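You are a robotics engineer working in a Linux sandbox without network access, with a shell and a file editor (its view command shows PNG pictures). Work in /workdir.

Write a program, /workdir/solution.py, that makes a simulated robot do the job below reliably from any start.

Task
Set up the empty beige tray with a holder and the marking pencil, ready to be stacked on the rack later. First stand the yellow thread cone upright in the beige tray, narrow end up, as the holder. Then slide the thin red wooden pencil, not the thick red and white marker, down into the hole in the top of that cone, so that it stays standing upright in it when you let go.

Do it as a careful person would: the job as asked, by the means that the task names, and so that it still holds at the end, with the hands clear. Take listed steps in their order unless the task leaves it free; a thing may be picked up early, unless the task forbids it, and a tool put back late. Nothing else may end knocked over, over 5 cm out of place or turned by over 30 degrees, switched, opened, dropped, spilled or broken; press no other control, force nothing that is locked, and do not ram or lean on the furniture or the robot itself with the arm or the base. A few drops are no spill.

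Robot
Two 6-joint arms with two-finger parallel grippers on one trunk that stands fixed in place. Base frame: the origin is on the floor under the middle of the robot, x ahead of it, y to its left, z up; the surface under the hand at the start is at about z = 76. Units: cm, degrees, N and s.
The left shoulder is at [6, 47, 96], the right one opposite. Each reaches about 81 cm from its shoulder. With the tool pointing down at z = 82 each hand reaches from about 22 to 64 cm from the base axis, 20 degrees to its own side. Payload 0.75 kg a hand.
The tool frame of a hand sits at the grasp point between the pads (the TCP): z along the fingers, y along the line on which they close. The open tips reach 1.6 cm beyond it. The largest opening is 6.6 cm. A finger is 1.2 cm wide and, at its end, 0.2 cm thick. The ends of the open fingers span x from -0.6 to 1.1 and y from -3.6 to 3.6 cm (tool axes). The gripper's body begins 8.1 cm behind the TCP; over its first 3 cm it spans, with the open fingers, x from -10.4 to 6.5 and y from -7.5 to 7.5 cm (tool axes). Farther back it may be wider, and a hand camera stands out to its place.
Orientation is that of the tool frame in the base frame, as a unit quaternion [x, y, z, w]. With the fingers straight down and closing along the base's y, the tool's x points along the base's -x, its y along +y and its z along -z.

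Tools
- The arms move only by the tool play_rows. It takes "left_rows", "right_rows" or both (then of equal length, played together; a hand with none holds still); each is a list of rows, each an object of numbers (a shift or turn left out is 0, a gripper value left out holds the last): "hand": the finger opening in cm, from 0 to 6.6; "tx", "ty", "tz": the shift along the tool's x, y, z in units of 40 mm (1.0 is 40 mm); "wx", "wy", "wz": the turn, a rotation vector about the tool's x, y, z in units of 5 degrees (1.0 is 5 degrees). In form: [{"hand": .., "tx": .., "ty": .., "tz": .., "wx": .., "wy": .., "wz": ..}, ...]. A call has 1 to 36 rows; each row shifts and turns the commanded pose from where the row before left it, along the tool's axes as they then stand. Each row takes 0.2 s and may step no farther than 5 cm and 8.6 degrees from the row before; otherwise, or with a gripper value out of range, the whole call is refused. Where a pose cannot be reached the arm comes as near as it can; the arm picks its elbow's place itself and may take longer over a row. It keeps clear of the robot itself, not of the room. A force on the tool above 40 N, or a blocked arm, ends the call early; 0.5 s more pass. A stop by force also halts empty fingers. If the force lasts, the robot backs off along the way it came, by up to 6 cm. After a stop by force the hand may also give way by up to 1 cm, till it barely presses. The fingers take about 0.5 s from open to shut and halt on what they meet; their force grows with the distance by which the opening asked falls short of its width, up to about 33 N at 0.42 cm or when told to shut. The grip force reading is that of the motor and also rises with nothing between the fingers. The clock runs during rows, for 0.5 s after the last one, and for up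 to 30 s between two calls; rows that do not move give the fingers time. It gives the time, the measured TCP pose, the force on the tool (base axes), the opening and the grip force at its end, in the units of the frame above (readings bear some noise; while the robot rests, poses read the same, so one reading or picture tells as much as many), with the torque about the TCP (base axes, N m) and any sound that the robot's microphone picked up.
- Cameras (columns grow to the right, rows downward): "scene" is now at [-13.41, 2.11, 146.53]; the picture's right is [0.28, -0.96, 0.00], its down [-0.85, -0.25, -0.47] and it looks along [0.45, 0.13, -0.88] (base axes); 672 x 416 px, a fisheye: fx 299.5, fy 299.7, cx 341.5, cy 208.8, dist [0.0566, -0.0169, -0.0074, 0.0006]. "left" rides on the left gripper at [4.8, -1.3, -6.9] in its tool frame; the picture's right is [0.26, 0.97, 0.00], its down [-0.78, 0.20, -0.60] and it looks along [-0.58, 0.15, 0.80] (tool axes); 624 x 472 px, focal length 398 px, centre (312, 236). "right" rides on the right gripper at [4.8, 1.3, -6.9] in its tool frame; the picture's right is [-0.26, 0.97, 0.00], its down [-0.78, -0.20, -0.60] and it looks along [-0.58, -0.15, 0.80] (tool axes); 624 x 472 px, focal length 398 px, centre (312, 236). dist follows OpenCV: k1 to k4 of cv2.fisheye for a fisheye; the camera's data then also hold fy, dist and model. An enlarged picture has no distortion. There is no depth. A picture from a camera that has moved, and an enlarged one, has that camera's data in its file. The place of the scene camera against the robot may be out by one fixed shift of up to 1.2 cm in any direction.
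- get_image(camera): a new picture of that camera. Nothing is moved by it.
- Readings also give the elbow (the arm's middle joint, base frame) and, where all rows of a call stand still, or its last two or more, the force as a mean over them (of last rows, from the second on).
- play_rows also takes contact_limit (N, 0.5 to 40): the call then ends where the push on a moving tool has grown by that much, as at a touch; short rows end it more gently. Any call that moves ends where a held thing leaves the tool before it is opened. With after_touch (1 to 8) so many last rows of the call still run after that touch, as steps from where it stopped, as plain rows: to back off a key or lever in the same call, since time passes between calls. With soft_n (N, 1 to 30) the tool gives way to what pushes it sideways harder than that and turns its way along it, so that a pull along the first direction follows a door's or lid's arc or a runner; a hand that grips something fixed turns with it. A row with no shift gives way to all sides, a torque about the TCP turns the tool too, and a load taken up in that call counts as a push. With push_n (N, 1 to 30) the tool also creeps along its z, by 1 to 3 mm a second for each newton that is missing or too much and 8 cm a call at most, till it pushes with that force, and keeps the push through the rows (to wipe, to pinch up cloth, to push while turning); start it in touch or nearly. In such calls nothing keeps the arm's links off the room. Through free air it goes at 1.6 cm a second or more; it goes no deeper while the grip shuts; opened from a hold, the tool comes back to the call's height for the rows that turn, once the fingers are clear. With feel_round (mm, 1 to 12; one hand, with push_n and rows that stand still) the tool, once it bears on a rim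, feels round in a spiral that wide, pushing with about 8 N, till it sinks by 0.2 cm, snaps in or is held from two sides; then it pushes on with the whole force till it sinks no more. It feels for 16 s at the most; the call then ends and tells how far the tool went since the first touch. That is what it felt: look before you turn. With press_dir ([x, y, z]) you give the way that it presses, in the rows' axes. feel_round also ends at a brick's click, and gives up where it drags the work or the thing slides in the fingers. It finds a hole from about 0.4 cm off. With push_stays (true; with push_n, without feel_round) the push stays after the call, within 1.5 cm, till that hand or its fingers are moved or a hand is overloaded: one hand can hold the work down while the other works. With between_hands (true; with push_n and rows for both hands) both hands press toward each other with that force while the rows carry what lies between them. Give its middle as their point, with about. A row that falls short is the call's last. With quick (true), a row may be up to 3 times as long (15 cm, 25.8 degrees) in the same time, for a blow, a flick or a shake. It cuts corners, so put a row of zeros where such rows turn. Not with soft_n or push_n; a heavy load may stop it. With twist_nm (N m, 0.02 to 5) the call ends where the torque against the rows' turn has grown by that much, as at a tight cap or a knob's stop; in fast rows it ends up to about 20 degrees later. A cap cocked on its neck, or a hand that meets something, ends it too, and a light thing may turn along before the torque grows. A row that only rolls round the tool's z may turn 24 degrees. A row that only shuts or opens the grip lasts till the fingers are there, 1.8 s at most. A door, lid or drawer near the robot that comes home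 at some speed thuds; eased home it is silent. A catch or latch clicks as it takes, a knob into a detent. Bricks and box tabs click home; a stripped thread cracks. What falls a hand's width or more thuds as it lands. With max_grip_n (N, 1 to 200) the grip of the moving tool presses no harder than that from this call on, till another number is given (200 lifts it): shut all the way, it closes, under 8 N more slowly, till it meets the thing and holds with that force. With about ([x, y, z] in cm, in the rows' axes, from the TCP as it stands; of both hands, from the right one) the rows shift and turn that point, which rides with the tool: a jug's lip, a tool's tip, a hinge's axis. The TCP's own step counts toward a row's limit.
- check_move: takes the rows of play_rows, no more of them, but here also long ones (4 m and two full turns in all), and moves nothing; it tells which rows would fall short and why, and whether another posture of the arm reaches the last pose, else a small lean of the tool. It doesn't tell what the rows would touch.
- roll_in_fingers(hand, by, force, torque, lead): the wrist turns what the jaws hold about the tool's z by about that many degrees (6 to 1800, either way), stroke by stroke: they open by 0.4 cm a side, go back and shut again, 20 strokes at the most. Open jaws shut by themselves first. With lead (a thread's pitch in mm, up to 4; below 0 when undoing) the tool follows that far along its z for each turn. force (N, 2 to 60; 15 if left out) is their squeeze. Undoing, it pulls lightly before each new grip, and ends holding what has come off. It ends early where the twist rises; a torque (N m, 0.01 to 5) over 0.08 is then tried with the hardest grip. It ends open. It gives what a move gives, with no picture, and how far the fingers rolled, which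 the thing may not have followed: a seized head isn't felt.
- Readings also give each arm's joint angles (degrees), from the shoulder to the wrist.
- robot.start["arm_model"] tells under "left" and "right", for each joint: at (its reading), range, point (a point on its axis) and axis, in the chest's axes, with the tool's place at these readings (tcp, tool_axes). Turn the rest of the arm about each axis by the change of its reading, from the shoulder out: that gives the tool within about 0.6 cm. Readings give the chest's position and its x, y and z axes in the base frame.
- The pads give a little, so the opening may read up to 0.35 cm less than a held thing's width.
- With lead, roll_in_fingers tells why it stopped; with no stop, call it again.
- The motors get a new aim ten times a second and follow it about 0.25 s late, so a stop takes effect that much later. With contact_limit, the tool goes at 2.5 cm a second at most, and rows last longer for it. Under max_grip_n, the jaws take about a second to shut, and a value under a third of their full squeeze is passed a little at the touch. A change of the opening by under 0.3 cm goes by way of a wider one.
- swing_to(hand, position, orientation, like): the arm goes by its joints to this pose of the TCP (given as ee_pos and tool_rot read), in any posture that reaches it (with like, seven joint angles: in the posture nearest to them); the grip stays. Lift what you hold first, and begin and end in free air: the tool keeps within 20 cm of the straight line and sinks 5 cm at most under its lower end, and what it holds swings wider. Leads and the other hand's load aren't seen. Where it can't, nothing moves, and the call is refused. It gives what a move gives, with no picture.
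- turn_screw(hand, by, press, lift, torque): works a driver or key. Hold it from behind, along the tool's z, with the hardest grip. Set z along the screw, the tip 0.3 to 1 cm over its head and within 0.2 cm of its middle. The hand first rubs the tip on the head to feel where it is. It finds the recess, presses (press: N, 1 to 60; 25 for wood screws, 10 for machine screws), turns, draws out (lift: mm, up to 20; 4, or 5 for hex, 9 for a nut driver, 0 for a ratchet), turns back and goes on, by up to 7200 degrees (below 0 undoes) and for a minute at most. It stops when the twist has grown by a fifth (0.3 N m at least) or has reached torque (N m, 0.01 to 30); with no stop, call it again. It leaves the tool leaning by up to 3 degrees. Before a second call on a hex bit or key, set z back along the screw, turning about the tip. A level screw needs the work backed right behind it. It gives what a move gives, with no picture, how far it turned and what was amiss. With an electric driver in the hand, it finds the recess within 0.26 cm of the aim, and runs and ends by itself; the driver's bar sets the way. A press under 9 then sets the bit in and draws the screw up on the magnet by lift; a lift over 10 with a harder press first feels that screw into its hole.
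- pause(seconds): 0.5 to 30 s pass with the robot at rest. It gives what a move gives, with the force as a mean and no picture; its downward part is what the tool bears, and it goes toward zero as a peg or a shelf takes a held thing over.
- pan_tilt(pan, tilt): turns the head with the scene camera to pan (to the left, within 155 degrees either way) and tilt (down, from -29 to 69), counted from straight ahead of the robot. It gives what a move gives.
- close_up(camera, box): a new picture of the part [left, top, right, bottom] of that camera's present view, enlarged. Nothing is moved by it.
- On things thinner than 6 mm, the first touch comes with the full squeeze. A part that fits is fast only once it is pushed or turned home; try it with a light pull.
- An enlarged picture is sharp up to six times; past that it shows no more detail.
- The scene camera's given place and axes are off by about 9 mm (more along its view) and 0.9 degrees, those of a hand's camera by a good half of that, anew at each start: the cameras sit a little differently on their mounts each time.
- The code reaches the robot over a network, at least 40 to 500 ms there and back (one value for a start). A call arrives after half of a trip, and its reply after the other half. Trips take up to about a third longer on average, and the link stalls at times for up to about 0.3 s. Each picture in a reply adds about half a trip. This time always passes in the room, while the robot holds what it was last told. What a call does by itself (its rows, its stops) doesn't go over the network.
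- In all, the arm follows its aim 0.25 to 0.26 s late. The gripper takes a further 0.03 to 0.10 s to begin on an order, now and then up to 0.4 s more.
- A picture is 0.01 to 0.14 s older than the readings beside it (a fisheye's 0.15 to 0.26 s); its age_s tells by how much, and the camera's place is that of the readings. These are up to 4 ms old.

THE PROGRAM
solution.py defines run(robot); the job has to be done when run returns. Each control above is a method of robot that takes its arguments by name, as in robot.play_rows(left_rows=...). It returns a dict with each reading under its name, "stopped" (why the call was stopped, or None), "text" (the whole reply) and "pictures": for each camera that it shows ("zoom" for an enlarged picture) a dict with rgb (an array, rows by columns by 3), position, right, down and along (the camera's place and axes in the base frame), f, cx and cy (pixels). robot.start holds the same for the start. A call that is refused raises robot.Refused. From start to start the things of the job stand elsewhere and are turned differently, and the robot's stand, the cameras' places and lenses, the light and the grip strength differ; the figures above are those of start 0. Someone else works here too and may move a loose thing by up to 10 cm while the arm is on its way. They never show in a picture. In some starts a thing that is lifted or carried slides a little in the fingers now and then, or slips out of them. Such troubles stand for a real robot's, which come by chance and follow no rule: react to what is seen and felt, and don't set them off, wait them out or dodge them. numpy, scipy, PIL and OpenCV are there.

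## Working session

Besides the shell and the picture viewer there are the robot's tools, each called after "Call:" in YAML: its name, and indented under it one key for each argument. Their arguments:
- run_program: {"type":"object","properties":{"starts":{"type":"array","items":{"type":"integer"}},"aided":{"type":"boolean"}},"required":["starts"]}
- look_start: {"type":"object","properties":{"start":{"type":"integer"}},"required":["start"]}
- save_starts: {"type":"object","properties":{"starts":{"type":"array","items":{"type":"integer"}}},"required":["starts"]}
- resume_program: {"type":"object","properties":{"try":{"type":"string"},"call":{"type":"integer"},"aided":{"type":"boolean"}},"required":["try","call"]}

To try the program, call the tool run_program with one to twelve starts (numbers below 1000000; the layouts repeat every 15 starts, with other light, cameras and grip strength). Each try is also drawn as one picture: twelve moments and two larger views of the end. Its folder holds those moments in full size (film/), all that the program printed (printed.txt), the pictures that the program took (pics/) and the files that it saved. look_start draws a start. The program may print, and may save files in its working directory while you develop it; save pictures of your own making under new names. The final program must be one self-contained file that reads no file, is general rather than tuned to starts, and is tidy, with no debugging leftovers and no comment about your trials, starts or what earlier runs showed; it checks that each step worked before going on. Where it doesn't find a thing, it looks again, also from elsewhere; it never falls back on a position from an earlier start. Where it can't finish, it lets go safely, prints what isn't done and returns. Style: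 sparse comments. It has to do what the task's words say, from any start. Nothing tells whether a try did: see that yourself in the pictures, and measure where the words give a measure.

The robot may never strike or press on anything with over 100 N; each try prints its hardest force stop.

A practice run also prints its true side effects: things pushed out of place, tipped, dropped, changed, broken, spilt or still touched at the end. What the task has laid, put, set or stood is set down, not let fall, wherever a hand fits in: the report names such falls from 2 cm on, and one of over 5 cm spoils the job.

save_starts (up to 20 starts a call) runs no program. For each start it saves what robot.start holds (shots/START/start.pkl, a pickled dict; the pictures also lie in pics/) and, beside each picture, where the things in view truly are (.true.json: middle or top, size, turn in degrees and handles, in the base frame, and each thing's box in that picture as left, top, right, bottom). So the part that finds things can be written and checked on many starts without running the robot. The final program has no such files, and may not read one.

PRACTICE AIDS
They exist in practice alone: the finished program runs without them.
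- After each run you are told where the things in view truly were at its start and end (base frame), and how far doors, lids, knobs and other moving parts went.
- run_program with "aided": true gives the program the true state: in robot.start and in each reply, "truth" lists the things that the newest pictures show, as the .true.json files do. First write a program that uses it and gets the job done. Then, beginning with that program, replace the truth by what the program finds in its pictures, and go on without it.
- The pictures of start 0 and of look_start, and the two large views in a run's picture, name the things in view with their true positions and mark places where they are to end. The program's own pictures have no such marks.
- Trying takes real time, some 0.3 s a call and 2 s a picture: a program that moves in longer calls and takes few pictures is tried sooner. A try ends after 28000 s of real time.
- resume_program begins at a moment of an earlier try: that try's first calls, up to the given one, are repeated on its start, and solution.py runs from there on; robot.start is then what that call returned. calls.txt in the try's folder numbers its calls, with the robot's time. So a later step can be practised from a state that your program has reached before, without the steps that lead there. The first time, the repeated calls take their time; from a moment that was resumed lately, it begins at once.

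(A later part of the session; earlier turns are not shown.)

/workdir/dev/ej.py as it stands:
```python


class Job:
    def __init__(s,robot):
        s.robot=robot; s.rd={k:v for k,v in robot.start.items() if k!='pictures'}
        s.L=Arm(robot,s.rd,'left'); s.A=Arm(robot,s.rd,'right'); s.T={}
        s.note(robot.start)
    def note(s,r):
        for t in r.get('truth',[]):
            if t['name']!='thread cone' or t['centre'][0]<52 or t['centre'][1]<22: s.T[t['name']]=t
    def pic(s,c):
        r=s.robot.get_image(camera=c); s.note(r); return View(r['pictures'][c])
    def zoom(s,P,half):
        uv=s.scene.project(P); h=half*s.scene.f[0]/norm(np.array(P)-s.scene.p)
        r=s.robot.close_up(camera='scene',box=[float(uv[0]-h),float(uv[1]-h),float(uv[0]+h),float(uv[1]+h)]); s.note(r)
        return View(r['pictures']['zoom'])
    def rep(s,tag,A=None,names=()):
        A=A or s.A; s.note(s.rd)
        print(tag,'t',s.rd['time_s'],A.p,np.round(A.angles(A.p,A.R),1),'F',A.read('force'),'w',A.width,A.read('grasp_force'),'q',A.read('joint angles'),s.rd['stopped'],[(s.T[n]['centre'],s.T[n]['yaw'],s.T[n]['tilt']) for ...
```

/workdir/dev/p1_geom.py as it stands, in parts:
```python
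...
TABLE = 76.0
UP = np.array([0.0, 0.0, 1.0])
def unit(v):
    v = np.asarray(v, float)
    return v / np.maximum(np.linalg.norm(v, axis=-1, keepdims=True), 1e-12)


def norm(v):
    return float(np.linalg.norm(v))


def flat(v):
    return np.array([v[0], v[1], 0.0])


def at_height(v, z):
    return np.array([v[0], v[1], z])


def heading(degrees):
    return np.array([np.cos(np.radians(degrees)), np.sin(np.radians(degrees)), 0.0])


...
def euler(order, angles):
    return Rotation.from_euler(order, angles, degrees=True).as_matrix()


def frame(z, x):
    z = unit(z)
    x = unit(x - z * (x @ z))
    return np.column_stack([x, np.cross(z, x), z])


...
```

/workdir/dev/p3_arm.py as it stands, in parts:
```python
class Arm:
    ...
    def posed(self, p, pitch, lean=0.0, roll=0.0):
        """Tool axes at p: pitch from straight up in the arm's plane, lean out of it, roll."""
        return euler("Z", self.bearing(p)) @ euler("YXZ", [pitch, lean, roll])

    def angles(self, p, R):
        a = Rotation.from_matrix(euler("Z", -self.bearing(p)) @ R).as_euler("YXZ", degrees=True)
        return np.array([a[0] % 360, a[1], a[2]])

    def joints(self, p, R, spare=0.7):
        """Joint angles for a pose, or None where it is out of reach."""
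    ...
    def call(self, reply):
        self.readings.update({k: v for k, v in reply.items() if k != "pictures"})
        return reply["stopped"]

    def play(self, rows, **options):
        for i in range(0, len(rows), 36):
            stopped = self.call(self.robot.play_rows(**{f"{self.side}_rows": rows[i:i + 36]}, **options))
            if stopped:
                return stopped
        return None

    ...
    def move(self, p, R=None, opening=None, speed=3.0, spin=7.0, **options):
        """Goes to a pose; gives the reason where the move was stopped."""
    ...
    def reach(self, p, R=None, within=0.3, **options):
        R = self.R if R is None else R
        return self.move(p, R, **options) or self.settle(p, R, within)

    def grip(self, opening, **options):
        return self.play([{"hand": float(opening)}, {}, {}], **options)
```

View /tmp/a.png

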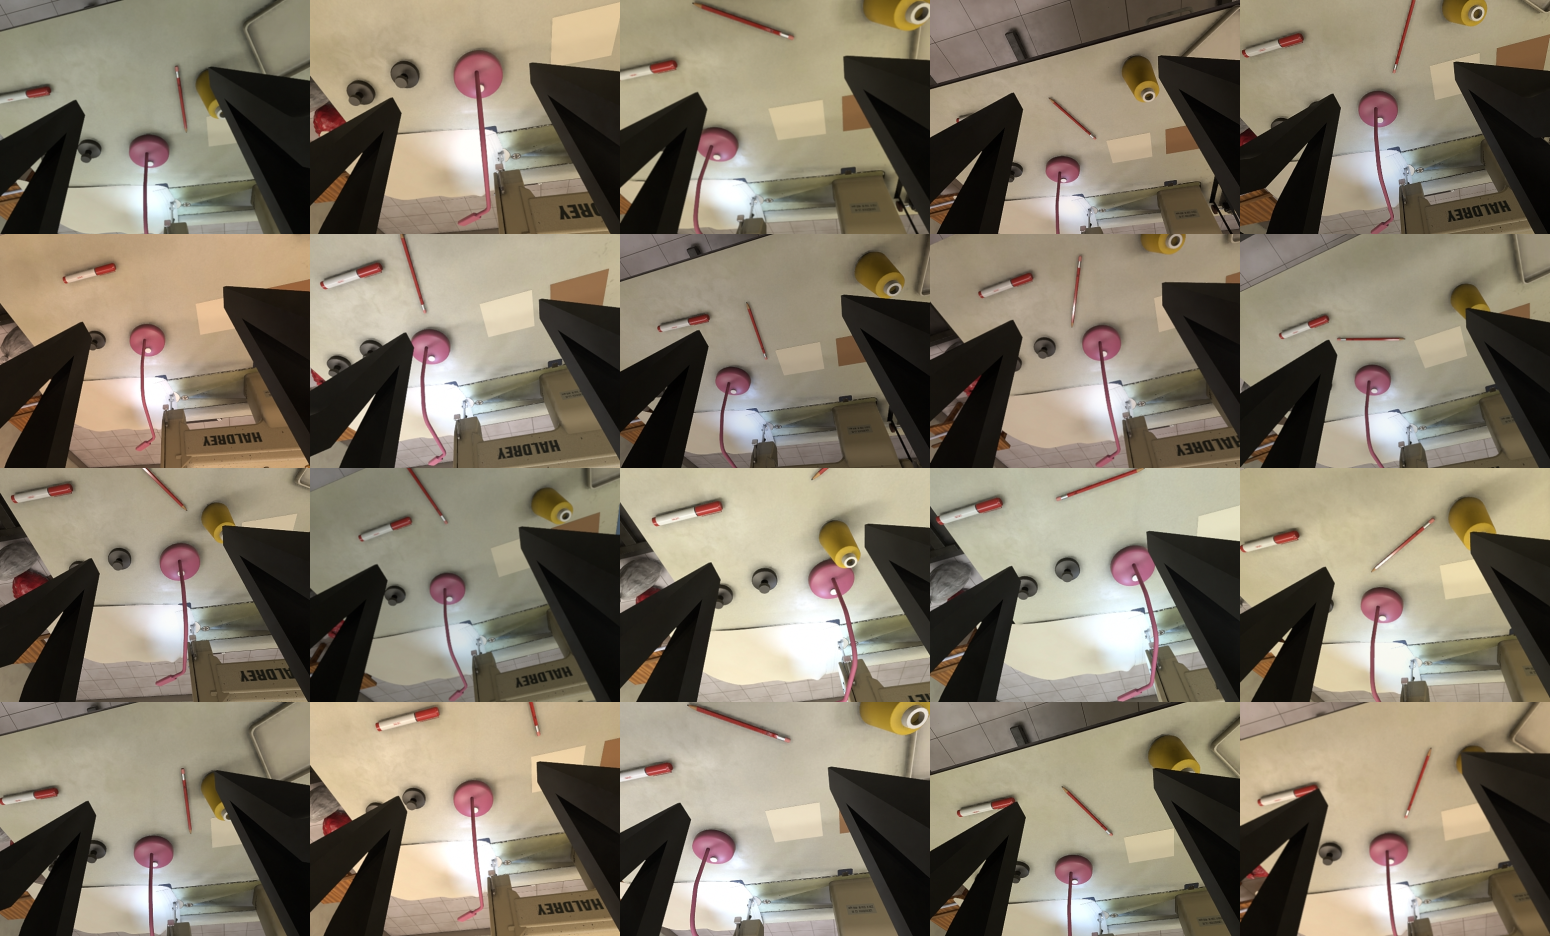

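```bash
cd /workdir/dev; cat > e6.py <<'E'
import pickle,copy
class J(Job):
    data=[]
    def snap(s,tag,c,P=None,half=None):
        v=s.pic(c) if P is None else s.zoom(P,half)
        s.data.append(dict(tag=tag,cam=c,pic=dict(rgb=v.rgb.astype(np.uint8),position=v.p,right=v.R[:,0],down=v.R[:,1],along=v.R[:,2],f=v.f[0],cx=v.c[0],cy=v.c[1]),T=copy.deepcopy(s.T),rd={k:x for k,x in s.rd.items() if k not in('text','truth','arm_model')}))
    def c(s,n): return np.array(s.T[n]['centre'])
    def rep(s,tag,names=()):
        A=s.A; s.note(s.rd)
        print(tag,s.rd['time_s'],A.p,np.round(A.angles(A.p,A.R),1).tolist(),'w',A.width,s.rd['stopped'],[(s.T[n]['centre'],s.T[n]['yaw'],s.T[n]['tilt']) for n in names])
CN,PN,TN='thread cone','pencil','button tray'
def run(robot):
    j=J(robot)
    try: body(j,robot)
    finally:
        pickle.dump(j.data,open('data.pkl','wb')); print('.'*1500)
def body(j,robot):
    A,L=j.A,j.L
    p=np.array([28,47,112.]); L.move(p,L.posed(p,180))
    p=np.array([28,-52,112.]); A.move(p,A.posed(p,180))
    A.call(robot.pan_tilt(pan=-12,tilt=52)); j.scene=j.pic('scene')
    j.snap('survey','scene',[42,-15,76],38); j.snap('park','right'); j.rep('survey',[CN,TN,PN])
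    j.snap('cone','scene',j.c(CN),10); j.snap('tray','scene',j.c(TN),16)
    for k in range(3):
        C=j.c(CN); g=at_height(C,TABLE+8.3); R=A.posed(g,120); g=g-0.3*unit(flat(R[:,2])); s=g-9*R[:,2]+UP
        A.move(at_height(s,102),R); A.reach(s,R); j.snap('stand','right'); j.rep('stand',[CN,TN,PN])
        if norm(j.c(CN)-C)<0.5: break
        A.move(at_height(A.p,102))
    A.reach(g-4*R[:,2],R,speed=1.5); j.snap('mid','right')
    A.reach(g,R,speed=1.5); j.snap('at','right'); j.rep('at',[CN])
    A.grip(0); j.rep('grip',[CN]); g=A.p
    A.reach(g+3.8*UP,speed=1.5); j.snap('held','right'); j.rep('lift',[CN,TN])
    for k in range(3):
        T=j.c(TN); t=at_height(T,g[2]+3.8); R=A.posed(t,120)
        A.reach(t,R,speed=2); j.snap('overtray','scene',T,16); j.rep('carry',[CN,TN])
        if norm(j.c(TN)-T)<0.5: break
    A.reach(t-2.4*UP,R,speed=1)
    A.play([{}]*8,push_n=3,press_dir=list(map(float,-A.R.T@UP))); j.rep('push',[CN])
    A.grip(6.6); A.move(A.p-9*A.R[:,2]+2*UP,speed=2); j.rep('back',[CN])
    A.move(at_height(A.p,106)); p=np.array([28,-52,112.]); A.move(p,A.posed(p,180))
    j.snap('survey2','scene',[42,-15,76],38); j.snap('pencil','scene',j.c(PN),12); j.snap('placed','scene',j.c(TN),16)
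    for k in range(3):
        P=j.T[PN]; d=heading(P['yaw']); g=np.array(P['centre'])-d*(8.6-3.0); g[2]=TABLE+1.6
        R=frame(-UP,d); a=A.angles(g,R); R=A.posed(g,180,0,np.clip(a[2],-172,172))
        A.move(at_height(g,112),R,opening=6.6); A.reach(at_height(g,90)+3*d,R); j.snap('hover','right'); j.rep('hover',[PN])
        if norm(j.c(PN)-P['centre'])<0.5: break
    A.reach(g+3*UP,R,opening=3.0); j.snap('near','right')
    A.reach(g+0.7*UP,R,speed=1); j.rep('low',[PN])
    A.play([{}]*8,push_n=3); j.rep('push')
    A.grip(0); j.rep('grip',[PN])
    A.reach(A.p+4*UP,speed=1.5); j.snap('lifted','right'); j.rep('lift',[PN])
    A.move(at_height(A.p,98))
    p=np.array([33,-22,104.]); A.move(p); A.move(p,A.posed(p,180)); j.rep('roll',[PN])
    A.move(p,A.posed(p,90)); j.snap('upright','right'); j.rep('up',[PN,CN,TN])
    if A.width<0.2: return
    top=j.c(CN)+5.8*UP
    az=-75; lp=top-heading(az)*19+UP*17; LR=frame(euler('ZY',[az,159])[:,2],-heading(az))@euler('Z',-15); print('Lq',L.joints(lp,LR))
    L.reach(lp,LR); j.snap('observe','left')
    t=top+UP*(14.2+3); R=euler('Z',12)@A.posed(t,90); t=t-1.2*R[:,2]
    A.reach(t,R); j.snap('above','left'); j.snap('above','scene',top+3*UP,15); j.rep('above',[PN,CN])
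    for tipz in (1.5,0.5,-2.5,-6,-9,-11):
        if A.width<0.2: return
        d=j.c(CN)+UP*(5.8+8.6+tipz)-j.c(PN)
        A.reach(A.p+d,R,speed=0.7,within=0.15)
        if tipz in(0.5,-6): j.snap('in','left'); j.snap('in','scene',top+3*UP,15)
        else: j.snap('in','left')
        j.rep('in',[PN,CN])
    A.play([{}]*6,push_n=2,press_dir=list(map(float,-A.R.T@UP))); j.rep('push',[PN,CN])
    A.grip(6.6); A.reach(A.p+1.5*UP); A.move(A.p-7*A.R[:,2]+UP,speed=1); j.snap('done','left'); j.snap('done','scene',top,12); j.rep('back',[PN,CN])
E
cat p1_geom.py p3_arm.py ej.py e6.py > ../solution.py
```

```text
(no output)
```

Call:
run_program:
  starts: [1,2,3,4,5,7,8,10,12,14]
  aided: true

```text
start 1: the program ran to its end; ended at 99 s after 72 calls; force stops 0; side effects: none; picture: runs/006_start1/film.png
truly, at the start (base frame, cm): thread cone middle [30.9, -13.5, 81.8], turned 169.0 degrees; button tray middle [30.2, 4.0, 77.0], turned 7.0 degrees; pencil middle [33.5, -24.2, 76.4], turned -167.0 degrees; lamp gooseneck middle [62.8, -40.7, 92.3], turned to 0.2 degrees (shut 0.0, open -30.0); thread cone middle [53.0, 29.0, 88.2], turned 90.0 degrees; lamp button middle [56.1, -39.5, 79.7], slid to -0.0 (shut 0.0, open 0.2); marker pen middle [32.5, -48.8, 76.9], turned 90.0 degrees; gooseneck lamp middle [54.5, -39.5, 77.7], turned 90.0 degrees; pattern weight middle [51.0, -55.0, 78.2], turned 90.0 degrees; flat screwdriver middle [58.8, 35.0, 77.2], turned 92.0 degrees; pocket piece middle [51.5, -18.0, 76.0]; full bobbin middle [65.3, 45.0, 76.8], turned 90.0 degrees; empty bobbin middle [65.3, 41.8, 76.8], turned 90.0 degrees; presser foot lifter middle [75.7, -38.5, 87.8], turned to -0.0 degrees (shut 0.0, open 70.0); bobbin tray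 middle [67.0, 45.0, 76.8], turned 94.0 degrees; empty bobbin middle [68.7, 48.2, 76.8], turned 90.0 degrees
truly, at the end (base frame, cm): thread cone middle [29.8, 6.2, 82.2], turned 177.0 degrees; button tray middle [30.2, 4.1, 77.0], turned 8.0 degrees; pencil middle [43.5, -18.9, 76.4], turned 116.0 degrees; thread cone middle [53.0, 29.0, 88.2], turned 90.0 degrees; pocket piece middle [51.5, -18.0, 76.0]; pocket facing middle [51.5, -2.0, 76.0]; test swatch middle [51.0, 13.0, 76.0]; lamp gooseneck middle [62.8, -40.7, 92.3], turned to 0.2 degrees (shut 0.0, open -30.0); lamp button middle [56.1, -39.5, 79.7], slid to -0.0 (shut 0.0, open 0.2); marker pen middle [32.5, -48.8, 76.9], turned 90.0 degrees; gooseneck lamp middle [54.5, -39.5, 77.7], turned 90.0 degrees; flat screwdriver middle [58.8, 35.0, 77.2], turned 92.0 degrees
truly, parts that move: lamp gooseneck turns from 0 (shut) to -30 (open) degrees: 0.2 at the start, 0.2 to 0.2 on the way, 0.2 at the end; lamp button slides from 0 (shut) to 2 (open) mm: -0 at the start, -0 to -0 on the way, -0 at the end; presser foot lifter turns from 0 (shut) to 70 (open) degrees: -0 at the start, -0 to -0 on the way, -0 at the end
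0.0, 0.4, 25.1] w 6.58 None [([33.5, -24.2, 76.4], -167.0, 0)]
low 74.3 [ 39.1  -23.02  78.28] [179.9, 0.3, 23.2] w 2.96 None [([33.5, -24.2, 76.4], -167.0, 0)]
push 76.6 [ 39.   -23.07  77.68] [180.2, 0.4, 23.0] w 2.93 None []
grip 78.3 [ 38.92 -22.74  77.64] [179.9, -0.2, 23.5] w 0.62 None [([33.4, -23.8, 76.4], -164.0, 2)]
lift 80.9 [ 38.88 -22.91  81.66] [180.0, -0.2, 23.5] w 0.59 None [([33.4, -23.9, 80.5], -164.0, 2)]
roll 86.9 [ 33.03 -22.03 104.31] [179.5, 0.1, 0.6] w 0.57 None [([31.8, -23.7, 97.1], -125.0, 68)]
up 91.3 [ 32.86 -22.   105.36] [88.2, -0.4, 0.2] w 0.57 None [([37.2, -16.4, 103.8], 40.0, 149), ([29.8, 6.2, 82.2], 177.0, 0), ([30.2, 4.1, 77.0], 8.0, 0)]
Lq [ 42.38370259 -24.20200017 118.29345134  11.98848471  68.42656714
 -20.31960635]
above 98.1 [ 32.41 -17.92 104.34] [89.9, -2.5, -0.0] w 0.02 stopped in row 5 (right hand): the held thing left the tool; the commanded pose is now the measured one [([43.5, -18.9, 76.8], 116.0, 145), ([29.8, 6.2, 82.2], 177.0, 0)]
.........................................................................................................................................................................................................................................................................................................................................................................................................................................................................................................................................................................................................................................................................................................................................................................................................................................................................................................................................................................................................................................................................................................................................................................................................................................................................................................................................................................................................................................................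...................................................................................................

start 2: the program ran to its end; ended at 95 s after 52 calls; force stops 0; side effects: none; picture: runs/006_start2/film.png
truly, at the start (base frame, cm): thread cone middle [34.8, -1.6, 81.8], turned 99.0 degrees; button tray middle [40.2, 10.8, 77.0], turned -177.0 degrees; pencil middle [33.2, -23.3, 76.4], turned -121.0 degrees; pocket piece middle [56.5, -18.0, 76.0]; test swatch middle [56.0, 13.0, 76.0]; marker pen middle [37.5, -45.7, 76.9], turned 90.0 degrees; pocket facing middle [56.5, -2.0, 76.0]; thread cone middle [58.0, 29.0, 88.2], turned 90.0 degrees; table drawer middle [42.7, -4.0, 66.2], slid to 0.0 (shut 0.0, open 22.0)
truly, at the end (base frame, cm): thread cone middle [40.2, 11.4, 82.2], turned 101.0 degrees; button tray middle [40.2, 10.9, 77.0], turned -177.0 degrees; pencil middle [37.2, -26.7, 76.4], turned -118.0 degrees; marker pen middle [37.5, -45.7, 76.9], turned 90.0 degrees; pocket piece middle [56.5, -18.0, 76.0]; lamp gooseneck middle [67.8, -40.7, 92.3], turned to 0.2 degrees (shut 0.0, open -30.0); pocket facing middle [56.5, -2.0, 76.0]; gooseneck lamp middle [59.5, -39.5, 77.7], turned 90.0 degrees; thread cone middle [58.0, 29.0, 88.2], turned 90.0 degrees; table drawer middle [42.7, -4.0, 66.2], slid to 0.0 (shut 0.0, open 22.0)
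truly, parts that move: table drawer slides from 0 (shut) to 220 (open) mm: 0 at the start, 0 to 0 on the way, 0 at the end; lamp gooseneck turns from 0 (shut) to -30 (open) degrees: 0.2 at the start, 0.2 to 0.2 on the way, 0.2 at the end
w 4.82 None [([40.1, 11.1, 85.4], 101.0, 1), ([40.2, 10.8, 77.0], -177.0, 0)]
push 45.9 [40.24 11.17 84.92] [119.2, -0.0, 0.2] w 4.82 None [([40.2, 11.4, 82.2], 101.0, 1)]
back 49.8 [36.2   4.33 88.81] [121.5, -0.1, 0.0] w 6.61 None [([40.2, 11.4, 82.2], 101.0, 0)]
hover 68.7 [ 34.64 -21.12  89.99] [179.8, -0.2, -16.9] w 6.61 None [([33.2, -23.3, 76.4], -121.0, 0)]
low 75.6 [ 36.15 -18.33  78.31] [180.0, 0.1, -15.5] w 2.98 None [([37.2, -26.7, 76.4], -118.0, 54)]
push 78.2 [ 36.09 -18.41  77.75] [180.1, -0.0, -15.7] w 2.98 None []
grip 79.9 [ 35.66 -18.16  77.72] [180.4, -0.4, -15.1] w 0.0 None [([37.2, -26.7, 76.4], -118.0, 54)]
lift 82.9 [ 35.8  -18.36  81.7 ] [180.4, -0.1, -15.3] w 0.0 None [([37.2, -26.7, 76.4], -118.0, 54)]
roll 89.5 [ 32.94 -22.11 104.17] [180.0, -0.3, -0.5] w 0.0 None [([37.2, -26.7, 76.4], -118.0, 54)]
up 94.5 [ 32.81 -22.34 105.22] [88.6, 0.4, 0.1] w 0.0 None [([37.2, -26.7, 76.4], -118.0, 54), ([40.2, 11.4, 82.2], 101.0, 0), ([40.2, 10.9, 77.0], -177.0, 0)]
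............................................................................................................................................................................................................................................................................................................................................................................................................................................................................................................................................................................................................................................................................................................................................................................................................................................................................................................................................................................................................................................................................................................................................................................................................................................................................................................................................................................................................................................................................................................................................................

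start 3: the program ran to its end; ended at 123 s after 101 calls; force stops 0; side effects: none; picture: runs/006_start3/film.png
truly, at the start (base frame, cm): thread cone middle [42.1, -3.7, 81.8], turned 64.0 degrees; button tray middle [46.4, 15.5, 77.0], turned -141.0 degrees; pencil middle [52.0, -20.4, 76.4], turned -155.0 degrees
truly, at the end (base frame, cm): thread cone middle [46.5, 15.7, 82.2], turned 71.0 degrees; button tray middle [46.4, 15.6, 77.0], turned -141.0 degrees; pencil middle [46.5, 15.9, 85.0], turned -104.0 degrees; pocket facing middle [66.5, 8.0, 76.0]; table drawer middle [52.7, 6.0, 66.2], slid to 0.0 (shut 0.0, open 22.0); thread cone middle [68.0, 39.0, 88.2], turned 90.0 degrees; test swatch middle [66.0, 23.0, 76.0]; pocket piece middle [66.5, -8.0, 76.0]
truly, parts that move: table drawer slides from 0 (shut) to 220 (open) mm: 0 at the start, 0 to 0 on the way, 0 at the end; lamp gooseneck turns from 0 (shut) to -30 (open) degrees: 0.2 at the start, 0.2 to 0.2 on the way, 0.2 at the end; presser foot lifter turns from 0 (shut) to 70 (open) degrees: -0 at the start, -0 to -0 on the way, -0 at the end; lamp button slides from 0 (shut) to 2 (open) mm: -0 at the start, -0 to -0 on the way, -0 at the end; presser foot slides from -1 (shut) to 11 (open) mm: 0.1 at the start, 0.1 to 0.1 on the way, 0.1 at the end
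7 104.32] [90.1, -12.9, 0.1] w 0.66 None [([46.5, 15.6, 97.9], -105.0, 88), ([46.5, 15.7, 82.2], 71.0, 0)]
in 99.6 [ 46.49  14.52 103.56] [90.0, -12.3, 0.2] w 0.66 None [([46.5, 15.8, 97.2], -108.0, 88), ([46.5, 15.7, 82.2], 71.0, 0)]
in 104.7 [ 46.57  14.35 100.26] [90.3, -12.5, 0.2] w 0.66 None [([46.5, 15.6, 93.9], -112.0, 88), ([46.5, 15.7, 82.2], 71.0, 0)]
in 108.3 [46.58 14.5  96.92] [89.8, -12.7, 0.1] w 0.66 None [([46.6, 15.8, 90.6], -105.0, 88), ([46.5, 15.7, 82.2], 71.0, 0)]
in 111.2 [46.42 14.35 93.85] [90.0, -12.4, -0.0] w 0.66 None [([46.4, 15.6, 87.5], -104.0, 88), ([46.5, 15.7, 82.2], 71.0, 0)]
in 113.5 [46.45 14.49 91.85] [90.2, -12.5, 0.2] w 0.66 None [([46.4, 15.7, 85.5], -111.0, 88), ([46.5, 15.7, 82.2], 71.0, 0)]
push 115.4 [46.54 14.61 91.34] [89.2, -12.5, 0.2] w 0.66 None [([46.5, 15.8, 85.0], -104.0, 88), ([46.5, 15.7, 82.2], 71.0, 0)]
back 122.6 [44.01  8.19 93.98] [89.3, -13.7, 0.4] w 6.58 None [([46.5, 15.9, 85.0], -104.0, 88), ([46.5, 15.7, 82.2], 71.0, 0)]
.........................................................................................................................................................................................................................................................................................................................................................................................................................................................................................................................................................................................................................................................................................................................................................................................................................................................................................................................................................................................................................................................................................................................................................................................................................................................................................................................................................................................................................................................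...................................................................................................

start 4: the program ran to its end; ended at 130 s after 100 calls; force stops 0; side effects: none; picture: runs/006_start4/film.png
truly, at the start (base frame, cm): thread cone middle [40.0, -21.8, 81.8], turned -114.0 degrees; button tray middle [34.3, -2.8, 77.0], turned 140.0 degrees; pencil middle [43.2, -33.6, 76.4], turned 151.0 degrees; lamp gooseneck middle [67.8, -45.7, 92.3], turned to 0.2 degrees (shut 0.0, open -30.0); thread cone middle [58.0, 24.0, 88.2], turned 90.0 degrees; lamp button middle [61.1, -44.5, 79.7], slid to -0.0 (shut 0.0, open 0.2); gooseneck lamp middle [59.5, -44.5, 77.7], turned 90.0 degrees; pocket piece middle [56.5, -23.0, 76.0]; marker pen middle [37.5, -61.3, 76.9], turned 90.0 degrees
truly, at the end (base frame, cm): thread cone middle [36.2, -2.6, 82.2], turned -98.0 degrees; button tray middle [34.4, -2.7, 77.0], turned 140.0 degrees; pencil middle [36.2, -2.7, 85.0], turned 53.0 degrees; table drawer middle [42.7, -9.0, 66.2], slid to 0.0 (shut 0.0, open 22.0); pocket facing middle [56.5, -7.0, 76.0]; pocket piece middle [56.5, -23.0, 76.0]; thread cone middle [58.0, 24.0, 88.2], turned 90.0 degrees; test swatch middle [56.0, 8.0, 76.0]
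truly, parts that move: lamp gooseneck turns from 0 (shut) to -30 (open) degrees: 0.2 at the start, 0.2 to 0.2 on the way, 0.2 at the end; lamp button slides from 0 (shut) to 2 (open) mm: -0 at the start, -0 to -0 on the way, -0 at the end; table drawer slides from 0 (shut) to 220 (open) mm: 0 at the start, 0 to 0 on the way, 0 at the end; presser foot lifter turns from 0 (shut) to 70 (open) degrees: -0 at the start, -0 to -0 on the way, -0 at the end; presser foot slides from -1 (shut) to 11 (open) mm: 0.1 at the start, 0.1 to 0.1 on the way, 0.1 at the end; lamp head turns from 0 (shut) to 40 (open) degrees: 0 at the start, 0 to 0 on the way, 0 at the end
4.95  -2.97 103.37] [89.4, -11.1, 0.1] w 0.54 None [([36.5, -2.5, 98.2], 74.0, 93), ([36.2, -2.6, 82.2], -98.0, 0)]
in 99.6 [ 34.59  -3.06 102.28] [90.2, -11.0, -0.2] w 0.54 None [([36.1, -2.7, 97.1], 74.0, 92), ([36.2, -2.6, 82.2], -98.0, 0)]
in 106.0 [34.59 -3.02 99.06] [90.2, -10.8, 0.3] w 0.54 None [([36.2, -2.7, 93.9], 82.0, 92), ([36.2, -2.6, 82.2], -98.0, 0)]
in 111.1 [34.61 -2.94 95.68] [90.0, -10.6, 0.1] w 0.54 None [([36.4, -2.7, 90.4], 67.0, 92), ([36.2, -2.6, 82.2], -98.0, 0)]
in 117.3 [34.43 -2.77 92.91] [89.9, -10.8, -0.4] w 0.54 None [([36.3, -2.6, 87.7], 48.0, 92), ([36.2, -2.6, 82.2], -98.0, 0)]
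in 120.4 [34.32 -2.77 90.83] [89.9, -10.5, 0.0] w 0.54 None [([36.2, -2.7, 85.6], 52.0, 92), ([36.2, -2.6, 82.2], -98.0, 0)]
push 122.7 [34.36 -2.7  90.26] [89.6, -10.4, 0.1] w 0.54 None [([36.3, -2.6, 85.0], 53.0, 92), ([36.2, -2.6, 82.2], -98.0, 0)]
back 129.0 [31.61 -9.02 92.47] [90.1, -12.1, 0.2] w 6.61 None [([36.2, -2.7, 85.0], 53.0, 94), ([36.2, -2.6, 82.2], -98.0, 0)]
............................................................................................................................................................................................................................................................................................................................................................................................................................................................................................................................................................................................................................................................................................................................................................................................................................................................................................................................................................................................................................................................................................................................................................................................................................................................................................................................................................................................................................................................................................................................................................

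start 5: the program ran to its end; ended at 98 s after 63 calls; force stops 1, the hardest at 40 N; side effects: none; picture: runs/006_start5/film.png
truly, at the start (base frame, cm): thread cone middle [26.5, -15.8, 81.8], turned 59.0 degrees; button tray middle [31.1, 4.0, 77.0], turned 76.0 degrees; pencil middle [23.0, -33.9, 76.4], turned 82.0 degrees; thread cone middle [53.0, 24.0, 88.2], turned 90.0 degrees; full bobbin middle [65.3, 40.0, 76.8], turned 90.0 degrees; empty bobbin middle [65.3, 36.8, 76.8], turned 90.0 degrees; bobbin tray middle [67.0, 40.0, 76.8], turned 94.0 degrees; empty bobbin middle [68.7, 43.2, 76.8], turned 90.0 degrees; full bobbin middle [68.7, 40.0, 76.8], turned 90.0 degrees; full bobbin middle [68.7, 36.8, 76.8], turned 90.0 degrees
truly, at the end (base frame, cm): thread cone middle [31.1, 5.3, 82.2], turned 67.0 degrees; button tray middle [31.2, 4.4, 77.0], turned 75.0 degrees; pencil middle [23.0, -33.9, 76.4], turned 82.0 degrees; pocket piece middle [51.5, -23.0, 76.0]; pocket facing middle [51.5, -7.0, 76.0]; lamp gooseneck middle [62.8, -45.7, 92.3], turned to 0.2 degrees (shut 0.0, open -30.0); gooseneck lamp middle [54.5, -44.5, 77.7], turned 90.0 degrees; marker pen middle [32.5, -52.8, 76.9], turned 90.0 degrees; thread cone middle [53.0, 24.0, 88.2], turned 90.0 degrees; test swatch middle [51.0, 8.0, 76.0]
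truly, parts that move: lamp gooseneck turns from 0 (shut) to -30 (open) degrees: 0.2 at the start, 0.2 to 0.2 on the way, 0.2 at the end; lamp button slides from 0 (shut) to 2 (open) mm: -0 at the start, -0 to -0 on the way, -0 at the end
  4.02 88.01] [120.0, 0.0, -0.2] w 4.22 None [([30.8, 4.5, 82.7], 67.0, 1), ([31.1, 4.0, 77.0], 76.0, 0)]
push 41.5 [31.58  4.74 87.48] [116.1, 0.4, 0.5] w 4.22 None [([31.1, 5.3, 82.2], 67.0, 0)]
back 45.1 [27.91 -2.41 91.69] [118.2, 0.4, 0.5] w 6.59 None [([31.1, 5.3, 82.2], 67.0, 0)]
hover 65.7 [ 22.54 -36.48  89.85] [180.2, -0.1, 130.5] w 6.59 None [([23.0, -33.9, 76.4], 82.0, 0)]
low 76.2 [ 22.22 -39.28  81.09] [180.0, 0.0, 123.5] w 2.99 None [([23.0, -33.9, 76.4], 82.0, 0)]
push 77.8 [ 22.24 -39.28  80.92] [180.0, 0.0, 123.5] w 2.99 None []
grip 79.3 [ 22.23 -39.28  80.87] [180.0, 0.0, 123.5] w 0.02 None [([23.0, -33.9, 76.4], 82.0, 0)]
lift 82.0 [ 22.21 -39.28  84.91] [180.1, 0.0, 123.4] w 0.02 None [([23.0, -33.9, 76.4], 82.0, 0)]
roll 93.2 [ 32.96 -21.82 104.3 ] [179.6, 0.2, 0.6] w 0.02 None [([23.0, -33.9, 76.4], 82.0, 0)]
up 97.6 [ 33.07 -21.89 104.36] [89.9, -0.1, 0.2] w 0.02 None [([23.0, -33.9, 76.4], 82.0, 0), ([31.1, 5.3, 82.2], 67.0, 0), ([31.2, 4.4, 77.0], 75.0, 0)]
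............................................................................................................................................................................................................................................................................................................................................................................................................................................................................................................................................................................................................................................................................................................................................................................................................................................................................................................................................................................................................................................................................................................................................................................................................................................................................................................................................................................................................................................................................................................................................................

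start 7: the program ran to its end; ended at 131 s after 96 calls; force stops 0; side effects: none; picture: runs/006_start7/film.png
truly, at the start (base frame, cm): thread cone middle [40.5, -5.2, 81.8], turned 18.0 degrees; button tray middle [41.9, 14.3, 77.0], turned 88.0 degrees; pencil middle [50.1, -31.8, 76.4], turned 178.0 degrees; thread cone middle [63.0, 24.0, 88.2], turned 90.0 degrees; test swatch middle [61.0, 8.0, 76.0]
truly, at the end (base frame, cm): thread cone middle [41.4, 15.4, 82.2], turned 35.0 degrees; button tray middle [42.0, 14.5, 77.0], turned 88.0 degrees; pencil middle [41.5, 15.6, 85.0], turned -61.0 degrees; test swatch middle [61.0, 8.0, 76.0]; thread cone middle [63.0, 24.0, 88.2], turned 90.0 degrees; pocket facing middle [61.5, -7.0, 76.0]; table drawer middle [47.7, -9.0, 66.2], slid to 0.0 (shut 0.0, open 22.0); flat screwdriver middle [68.8, 30.0, 77.2], turned 92.0 degrees; pocket piece middle [61.5, -23.0, 76.0]
truly, parts that move: table drawer slides from 0 (shut) to 220 (open) mm: 0 at the start, 0 to 0 on the way, 0 at the end; lamp gooseneck turns from 0 (shut) to -30 (open) degrees: 0.2 at the start, 0.2 to 0.2 on the way, 0.2 at the end; presser foot lifter turns from 0 (shut) to 70 (open) degrees: -0 at the start, -0 to -0 on the way, -0 at the end; lamp button slides from 0 (shut) to 2 (open) mm: -0 at the start, -0 to -0 on the way, -0 at the end; presser foot slides from -1 (shut) to 11 (open) mm: 0.1 at the start, 0.1 to 0.1 on the way, 0.1 at the end; lamp head turns from 0 (shut) to 40 (open) degrees: 0 at the start, 0 to 0 on the way, 0 at the end
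7  13.53 104.56] [89.7, -13.4, 0.3] w 0.61 None [([41.4, 15.6, 98.1], -68.0, 88), ([41.4, 15.5, 82.2], 35.0, 0)]
in 103.9 [ 42.35  13.39 103.54] [89.9, -13.5, -0.0] w 0.61 None [([41.5, 15.4, 97.1], -66.0, 88), ([41.4, 15.5, 82.2], 35.0, 0)]
in 110.2 [42.2  13.48 99.53] [90.9, -13.4, 0.0] w 0.61 None [([41.2, 15.4, 93.1], -84.0, 86), ([41.4, 15.4, 82.2], 35.0, 1)]
in 113.4 [42.5  13.53 97.04] [89.7, -13.5, -0.2] w 0.61 None [([41.5, 15.5, 90.6], -65.0, 88), ([41.4, 15.4, 82.2], 35.0, 0)]
in 117.8 [42.46 13.39 93.99] [89.9, -13.4, -0.0] w 0.61 None [([41.3, 15.4, 87.6], -73.0, 87), ([41.4, 15.4, 82.2], 35.0, 0)]
in 121.4 [42.55 13.44 92.07] [89.7, -13.7, -0.1] w 0.61 None [([41.4, 15.4, 85.7], -70.0, 88), ([41.4, 15.4, 82.2], 35.0, 0)]
push 123.6 [42.61 13.53 91.4 ] [89.0, -13.8, 0.1] w 0.61 None [([41.5, 15.6, 85.0], -60.0, 88), ([41.4, 15.4, 82.2], 35.0, 0)]
back 130.8 [40.41  6.97 93.44] [89.3, -15.7, 0.6] w 6.63 None [([41.5, 15.6, 85.0], -61.0, 88), ([41.4, 15.4, 82.2], 35.0, 0)]
.........................................................................................................................................................................................................................................................................................................................................................................................................................................................................................................................................................................................................................................................................................................................................................................................................................................................................................................................................................................................................................................................................................................................................................................................................................................................................................................................................................................................................................................................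...................................................................................................

start 8: the program ran to its end; ended at 137 s after 93 calls; force stops 2, the hardest at 40 N; side effects: none; picture: runs/006_start8/film.png
truly, at the start (base frame, cm): thread cone middle [33.1, -17.1, 81.8], turned 158.0 degrees; button tray middle [33.7, 7.1, 77.0], turned 83.0 degrees; pencil middle [39.7, -36.6, 76.4], turned -27.0 degrees; pocket facing middle [51.5, 3.0, 76.0]; pocket piece middle [51.5, -13.0, 76.0]; test swatch middle [51.0, 18.0, 76.0]; lamp gooseneck middle [62.8, -35.7, 92.3], turned to 0.2 degrees (shut 0.0, open -30.0); marker pen middle [32.5, -51.1, 76.9], turned 90.0 degrees
truly, at the end (base frame, cm): thread cone middle [35.0, 7.7, 82.2], turned 168.0 degrees; button tray middle [34.2, 7.8, 77.0], turned 83.0 degrees; pencil middle [35.1, 7.6, 84.9], turned -45.0 degrees; pocket facing middle [51.5, 3.0, 76.0]; pocket piece middle [51.5, -13.0, 76.0]; test swatch middle [51.0, 18.0, 76.0]; thread cone middle [53.0, 34.0, 88.2], turned 90.0 degrees; gooseneck lamp middle [54.5, -34.5, 77.7], turned 90.0 degrees; lamp button middle [56.1, -34.5, 79.7], slid to -0.0 (shut 0.0, open 0.2)
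truly, parts that move: lamp gooseneck turns from 0 (shut) to -30 (open) degrees: 0.2 at the start, 0.2 to 0.2 on the way, 0.2 at the end; presser foot lifter turns from 0 (shut) to 70 (open) degrees: -0 at the start, -0 to -0 on the way, -0 at the end; lamp button slides from 0 (shut) to 2 (open) mm: -0 at the start, -0 to -0 on the way, -0 at the end
7.3, 96.4], 178.0, 86), ([34.5, 7.4, 82.2], 173.0, 0)]
in 117.3 [33.5   6.55 93.6 ] [90.6, -11.5, 0.5] w 0.57 None [([35.3, 7.4, 96.4], -174.0, 84), ([34.7, 7.3, 82.2], 173.0, 0)]
in 121.4 [33.68  6.54 89.55] [87.4, -11.3, -1.2] w 0.54 stopped in row 14 (right hand): the force on the tool passed its limit at 40 N (the readings are from after the stop); the commanded pose is now the measured one [([35.4, 7.7, 92.6], -136.0, 83), ([34.8, 7.3, 82.2], 173.0, 0)]
in 125.0 [33.96  7.03 89.61] [82.7, -11.2, -0.1] w 0.54 stopped in row 13 (right hand): the force on the tool passed its limit at 40 N (the readings are from after the stop); the commanded pose is now the measured one [([35.6, 7.9, 92.8], -176.0, 88), ([35.1, 7.9, 82.2], 173.0, 0)]
push 127.3 [33.95  7.03 89.62] [81.9, -11.4, -0.0] w 0.54 None [([35.6, 7.8, 92.8], 171.0, 88), ([35.1, 7.9, 82.2], 173.0, 0)]
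back 135.8 [32.1   0.63 91.59] [81.1, -12.2, 0.4] w 6.57 None [([35.1, 7.6, 84.9], -45.0, 96), ([35.0, 7.7, 82.2], 168.0, 0)]
............................................................................................................................................................................................................................................................................................................................................................................................................................................................................................................................................................................................................................................................................................................................................................................................................................................................................................................................................................................................................................................................................................................................................................................................................................................................................................................................................................................................................................................................................................................................................................

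start 10: the program ran to its end; ended at 137 s after 89 calls; force stops 3, the hardest at 40 N; side effects: none; picture: runs/006_start10/film.png
truly, at the start (base frame, cm): thread cone middle [48.7, -30.4, 81.8], turned 105.0 degrees; button tray middle [38.5, -4.2, 77.0], turned -27.0 degrees; pencil middle [39.5, -41.9, 76.4], turned 38.0 degrees; thread cone middle [58.0, 29.0, 88.2], turned 90.0 degrees; lamp gooseneck middle [67.8, -40.7, 92.3], turned to 0.2 degrees (shut 0.0, open -30.0); full bobbin middle [70.3, 45.0, 76.8], turned 90.0 degrees; empty bobbin middle [70.3, 41.8, 76.8], turned 90.0 degrees; bobbin tray middle [72.0, 45.0, 76.8], turned 94.0 degrees; lamp button middle [61.1, -39.5, 79.7], slid to -0.0 (shut 0.0, open 0.2); empty bobbin middle [73.7, 48.2, 76.8], turned 90.0 degrees; full bobbin middle [73.7, 45.0, 76.8], turned 90.0 degrees; full bobbin middle [73.7, 41.8, 76.8], turned 90.0 degrees; gooseneck lamp middle [59.5, -39.5, 77.7], turned 90.0 degrees; pattern weight middle [56.0, -55.0, 78.2], turned 90.0 degrees
truly, at the end (base frame, cm): thread cone middle [40.7, -1.2, 82.2], turned 135.0 degrees; button tray middle [40.6, -2.0, 77.0], turned -28.0 degrees; pencil middle [40.6, -1.2, 85.0], turned 110.0 degrees; table drawer middle [42.7, -4.0, 66.2], slid to 0.0 (shut 0.0, open 22.0); pocket piece middle [56.5, -18.0, 76.0]; pocket facing middle [57.6, -1.8, 76.0]; test swatch middle [56.0, 13.0, 76.0]; thread cone middle [58.0, 29.0, 88.2], turned 90.0 degrees; gooseneck lamp middle [59.5, -39.5, 77.7], turned 90.0 degrees; lamp button middle [61.1, -39.5, 79.7], slid to -0.0 (shut 0.0, open 0.2); lamp gooseneck middle [67.8, -40.7, 92.3], turned to 0.2 degrees (shut 0.0, open -30.0)
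truly, parts that move: lamp gooseneck turns from 0 (shut) to -30 (open) degrees: 0.2 at the start, 0.2 to 0.2 on the way, 0.2 at the end; lamp button slides from 0 (shut) to 2 (open) mm: -0 at the start, -0 to -0 on the way, -0 at the end; presser foot lifter turns from 0 (shut) to 70 (open) degrees: -0 at the start, -0 to -0 on the way, -0 at the end; table drawer slides from 0 (shut) to 220 (open) mm: 0 at the start, 0 to 0 on the way, 0 at the end; presser foot slides from -1 (shut) to 11 (open) mm: 0.1 at the start, 0.1 to 0.1 on the way, 0.1 at the end; needle bar slides from 0 (shut) to 31 (open) mm: 0 at the start, 0 to 0 on the way, 0 at the end; lamp head turns from 0 (shut) to 40 (open) degrees: 0 at the start, 0 to 0 on the way, 0 at the end
, 96.4], -8.0, 93), ([38.5, -3.4, 82.2], 137.0, 0)]
in 120.0 [39.45 -5.29 93.04] [90.6, -13.5, 0.1] w 0.65 None [([38.0, -3.3, 96.4], -8.0, 94), ([38.5, -3.4, 82.2], 137.0, 0)]
in 124.5 [39.99 -4.61 89.  ] [83.7, -14.7, 0.7] w 0.63 stopped in row 17 (right hand): the force on the tool passed its limit at 40 N (the readings are from after the stop); the commanded pose is now the measured one [([38.4, -3.1, 92.6], 34.0, 100), ([39.3, -2.5, 82.2], 136.0, 0)]
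in 127.8 [41.29 -3.38 89.04] [81.6, -14.5, 0.6] w 0.63 stopped in row 12 (right hand): the force on the tool passed its limit at 40 N (the readings are from after the stop); the commanded pose is now the measured one [([39.6, -1.9, 92.7], 37.0, 102), ([40.6, -1.2, 82.2], 135.0, 0)]
push 129.9 [41.24 -3.42 89.04] [81.1, -14.4, 0.6] w 0.62 None [([39.5, -2.0, 92.7], 38.0, 102), ([40.6, -1.2, 82.2], 135.0, 0)]
back 136.8 [38.36 -9.52 90.96] [79.7, -16.1, 1.8] w 6.64 None [([40.6, -1.2, 85.0], 110.0, 94), ([40.7, -1.2, 82.2], 135.0, 0)]
............................................................................................................................................................................................................................................................................................................................................................................................................................................................................................................................................................................................................................................................................................................................................................................................................................................................................................................................................................................................................................................................................................................................................................................................................................................................................................................................................................................................................................................................................................................................................................

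start 12: the program ran to its end; ended at 153 s after 102 calls; force stops 3, the hardest at 54 N; side effects: none; picture: runs/006_start12/film.png
truly, at the start (base frame, cm): thread cone middle [48.2, -38.3, 81.8], turned -4.0 degrees; button tray middle [34.3, -7.7, 77.0], turned 160.0 degrees; pencil middle [33.1, -33.6, 76.4], turned -63.0 degrees; thread cone middle [58.0, 29.0, 88.2], turned 90.0 degrees; marker pen middle [37.5, -65.1, 76.9], turned 90.0 degrees; lamp gooseneck middle [67.8, -40.7, 92.3], turned to 0.2 degrees (shut 0.0, open -30.0); pattern weight middle [56.0, -55.0, 78.2], turned 90.0 degrees; lamp button middle [61.1, -39.5, 79.7], slid to -0.0 (shut 0.0, open 0.2); gooseneck lamp middle [59.5, -39.5, 77.7], turned 90.0 degrees; flat screwdriver middle [63.8, 35.0, 77.2], turned 92.0 degrees; full bobbin middle [70.3, 45.0, 76.8], turned 90.0 degrees; empty bobbin middle [70.3, 41.8, 76.8], turned 90.0 degrees; pattern weight middle [58.0, -67.0, 78.2], turned 90.0 degrees
truly, at the end (base frame, cm): thread cone middle [35.3, -7.7, 82.2], turned 35.0 degrees; button tray middle [34.4, -7.6, 77.0], turned 160.0 degrees; pencil middle [32.3, -34.0, 76.4], turned -60.0 degrees; thread cone middle [58.0, 29.0, 88.2], turned 90.0 degrees; test swatch middle [56.0, 13.0, 76.0]; pocket facing middle [56.5, -2.0, 76.0]
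truly, parts that move: lamp gooseneck turns from 0 (shut) to -30 (open) degrees: 0.2 at the start, 0.2 to 0.2 on the way, 0.2 at the end; lamp button slides from 0 (shut) to 2 (open) mm: -0 at the start, -0 to -0 on the way, -0 at the end; presser foot lifter turns from 0 (shut) to 70 (open) degrees: -0 at the start, -0 to -0 on the way, -0 at the end; table drawer slides from 0 (shut) to 220 (open) mm: 0 at the start, 0 to 0 on the way, 0 at the end; presser foot slides from -1 (shut) to 11 (open) mm: 0.1 at the start, 0.1 to 0.1 on the way, 0.1 at the end; lamp head turns from 0 (shut) to 40 (open) degrees: 0 at the start, 0 to 0 on the way, 0 at the end
right hand): the force on the tool passed its limit at 40 N (the readings are from after the stop) (hand on the other arm); the commanded pose is now the measured one [([32.3, -34.0, 76.4], -60.0, 0), ([35.3, -7.7, 82.2], 35.0, 0)]
in 119.2 [ 43.44  15.08 125.48] [91.7, -2.6, -1.8] w 1.0 None [([32.3, -34.0, 76.4], -60.0, 0), ([35.3, -7.7, 82.2], 35.0, 0)]
in 125.9 [ 43.11  14.73 126.67] [90.8, -2.6, -1.8] w 1.0 None [([32.3, -34.0, 76.4], -60.0, 0), ([35.3, -7.7, 82.2], 35.0, 0)]
in 133.0 [ 42.93  14.93 126.53] [90.8, -2.4, -1.5] w 1.0 None [([32.3, -34.0, 76.4], -60.0, 0), ([35.3, -7.7, 82.2], 35.0, 0)]
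in 139.6 [ 43.2   15.25 125.73] [91.1, -2.1, -1.7] w 1.0 None [([32.3, -34.0, 76.4], -60.0, 0), ([35.3, -7.7, 82.2], 35.0, 0)]
push 141.5 [ 43.48  15.6  124.66] [91.0, -1.9, -1.1] w 1.0 None [([32.3, -34.0, 76.4], -60.0, 0), ([35.3, -7.7, 82.2], 35.0, 0)]
back 151.5 [ 40.03   9.61 125.71] [92.0, -2.1, -0.7] w 6.58 None [([32.3, -34.0, 76.4], -60.0, 0), ([35.3, -7.7, 82.2], 35.0, 0)]
............................................................................................................................................................................................................................................................................................................................................................................................................................................................................................................................................................................................................................................................................................................................................................................................................................................................................................................................................................................................................................................................................................................................................................................................................................................................................................................................................................................................................................................................................................................................................................

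start 14: the program ran to its end; ended at 159 s after 107 calls; force stops 0; side effects: cone tipped; cone was dropped, not set down; thread cone was let fall 7 cm into its place; picture: runs/006_start14/film.png
truly, at the start (base frame, cm): thread cone middle [41.7, -8.1, 81.8], turned -70.0 degrees; button tray middle [36.1, 14.5, 77.0], turned -168.0 degrees; pencil middle [45.3, -21.1, 76.4], turned -61.0 degrees; pocket piece middle [56.5, -8.0, 76.0]; lamp gooseneck middle [67.8, -30.7, 92.3], turned to 0.2 degrees (shut 0.0, open -30.0); lamp button middle [61.1, -29.5, 79.7], slid to -0.0 (shut 0.0, open 0.2); pocket facing middle [56.5, 8.0, 76.0]; gooseneck lamp middle [59.5, -29.5, 77.7], turned 90.0 degrees; table drawer middle [42.7, 6.0, 66.2], slid to 0.0 (shut 0.0, open 22.0); marker pen middle [37.5, -46.8, 76.9], turned 90.0 degrees; test swatch middle [56.0, 23.0, 76.0]
truly, at the end (base frame, cm): thread cone middle [42.3, 18.4, 79.5], turned 30.0 degrees; button tray middle [37.2, 15.5, 77.0], turned -163.0 degrees; pencil middle [46.9, 21.3, 80.0], turned 40.0 degrees; pocket facing middle [56.5, 8.0, 76.0]; table drawer middle [42.7, 6.0, 66.2], slid to 0.0 (shut 0.0, open 22.0); test swatch middle [56.2, 23.0, 76.0]; thread cone middle [58.0, 39.0, 88.2], turned 90.0 degrees; pocket piece middle [56.5, -8.0, 76.0]
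truly, parts that move: lamp gooseneck turns from 0 (shut) to -30 (open) degrees: 0.2 at the start, 0.2 to 0.2 on the way, 0.2 at the end; lamp button slides from 0 (shut) to 2 (open) mm: -0 at the start, -0 to -0 on the way, -0 at the end; table drawer slides from 0 (shut) to 220 (open) mm: 0 at the start, 0 to 0 on the way, 0 at the end; presser foot lifter turns from 0 (shut) to 70 (open) degrees: -0 at the start, -0 to -0 on the way, -0 at the end
89 102.15] [89.7, -12.7, 0.1] w 0.54 None [([40.9, 17.3, 95.5], 58.0, 94), ([40.9, 17.3, 79.5], 15.0, 87)]
in 120.0 [ 40.69  14.84 100.99] [90.1, -12.7, -0.2] w 0.54 None [([41.0, 17.2, 94.3], 52.0, 93), ([40.9, 17.3, 79.5], 15.0, 87)]
in 122.7 [40.6  15.   98.18] [90.1, -12.9, -0.0] w 0.54 None [([40.8, 17.3, 91.4], 57.0, 93), ([40.9, 17.3, 79.5], 15.0, 87)]
in 129.5 [40.76 15.05 94.73] [90.1, -12.7, -0.2] w 0.57 None [([40.8, 17.3, 90.4], 63.0, 94), ([40.9, 17.3, 79.5], 16.0, 87)]
in 137.8 [40.86 15.06 89.18] [89.8, -13.1, 0.2] w 0.56 None [([40.0, 15.2, 88.9], 74.0, 150), ([40.8, 19.0, 79.5], 27.0, 87)]
in 146.0 [41.73 18.9  86.18] [87.7, -11.7, -0.7] w 0.56 None [([40.9, 19.0, 85.9], 73.0, 152), ([40.6, 18.9, 79.6], 27.0, 86)]
push 148.4 [41.63 18.93 86.2 ] [87.7, -11.6, -0.7] w 0.56 None [([40.9, 19.0, 85.9], 73.0, 152), ([40.5, 18.9, 79.6], 27.0, 87)]
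back 157.8 [38.89 12.76 88.55] [87.5, -13.1, -1.8] w 6.57 None [([46.9, 21.3, 80.0], 40.0, 152), ([42.3, 18.4, 79.5], 30.0, 87)]
............................................................................................................................................................................................................................................................................................................................................................................................................................................................................................................................................................................................................................................................................................................................................................................................................................................................................................................................................................................................................................................................................................................................................................................................................................................................................................................................................................................................................................................................................................................................................................
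```

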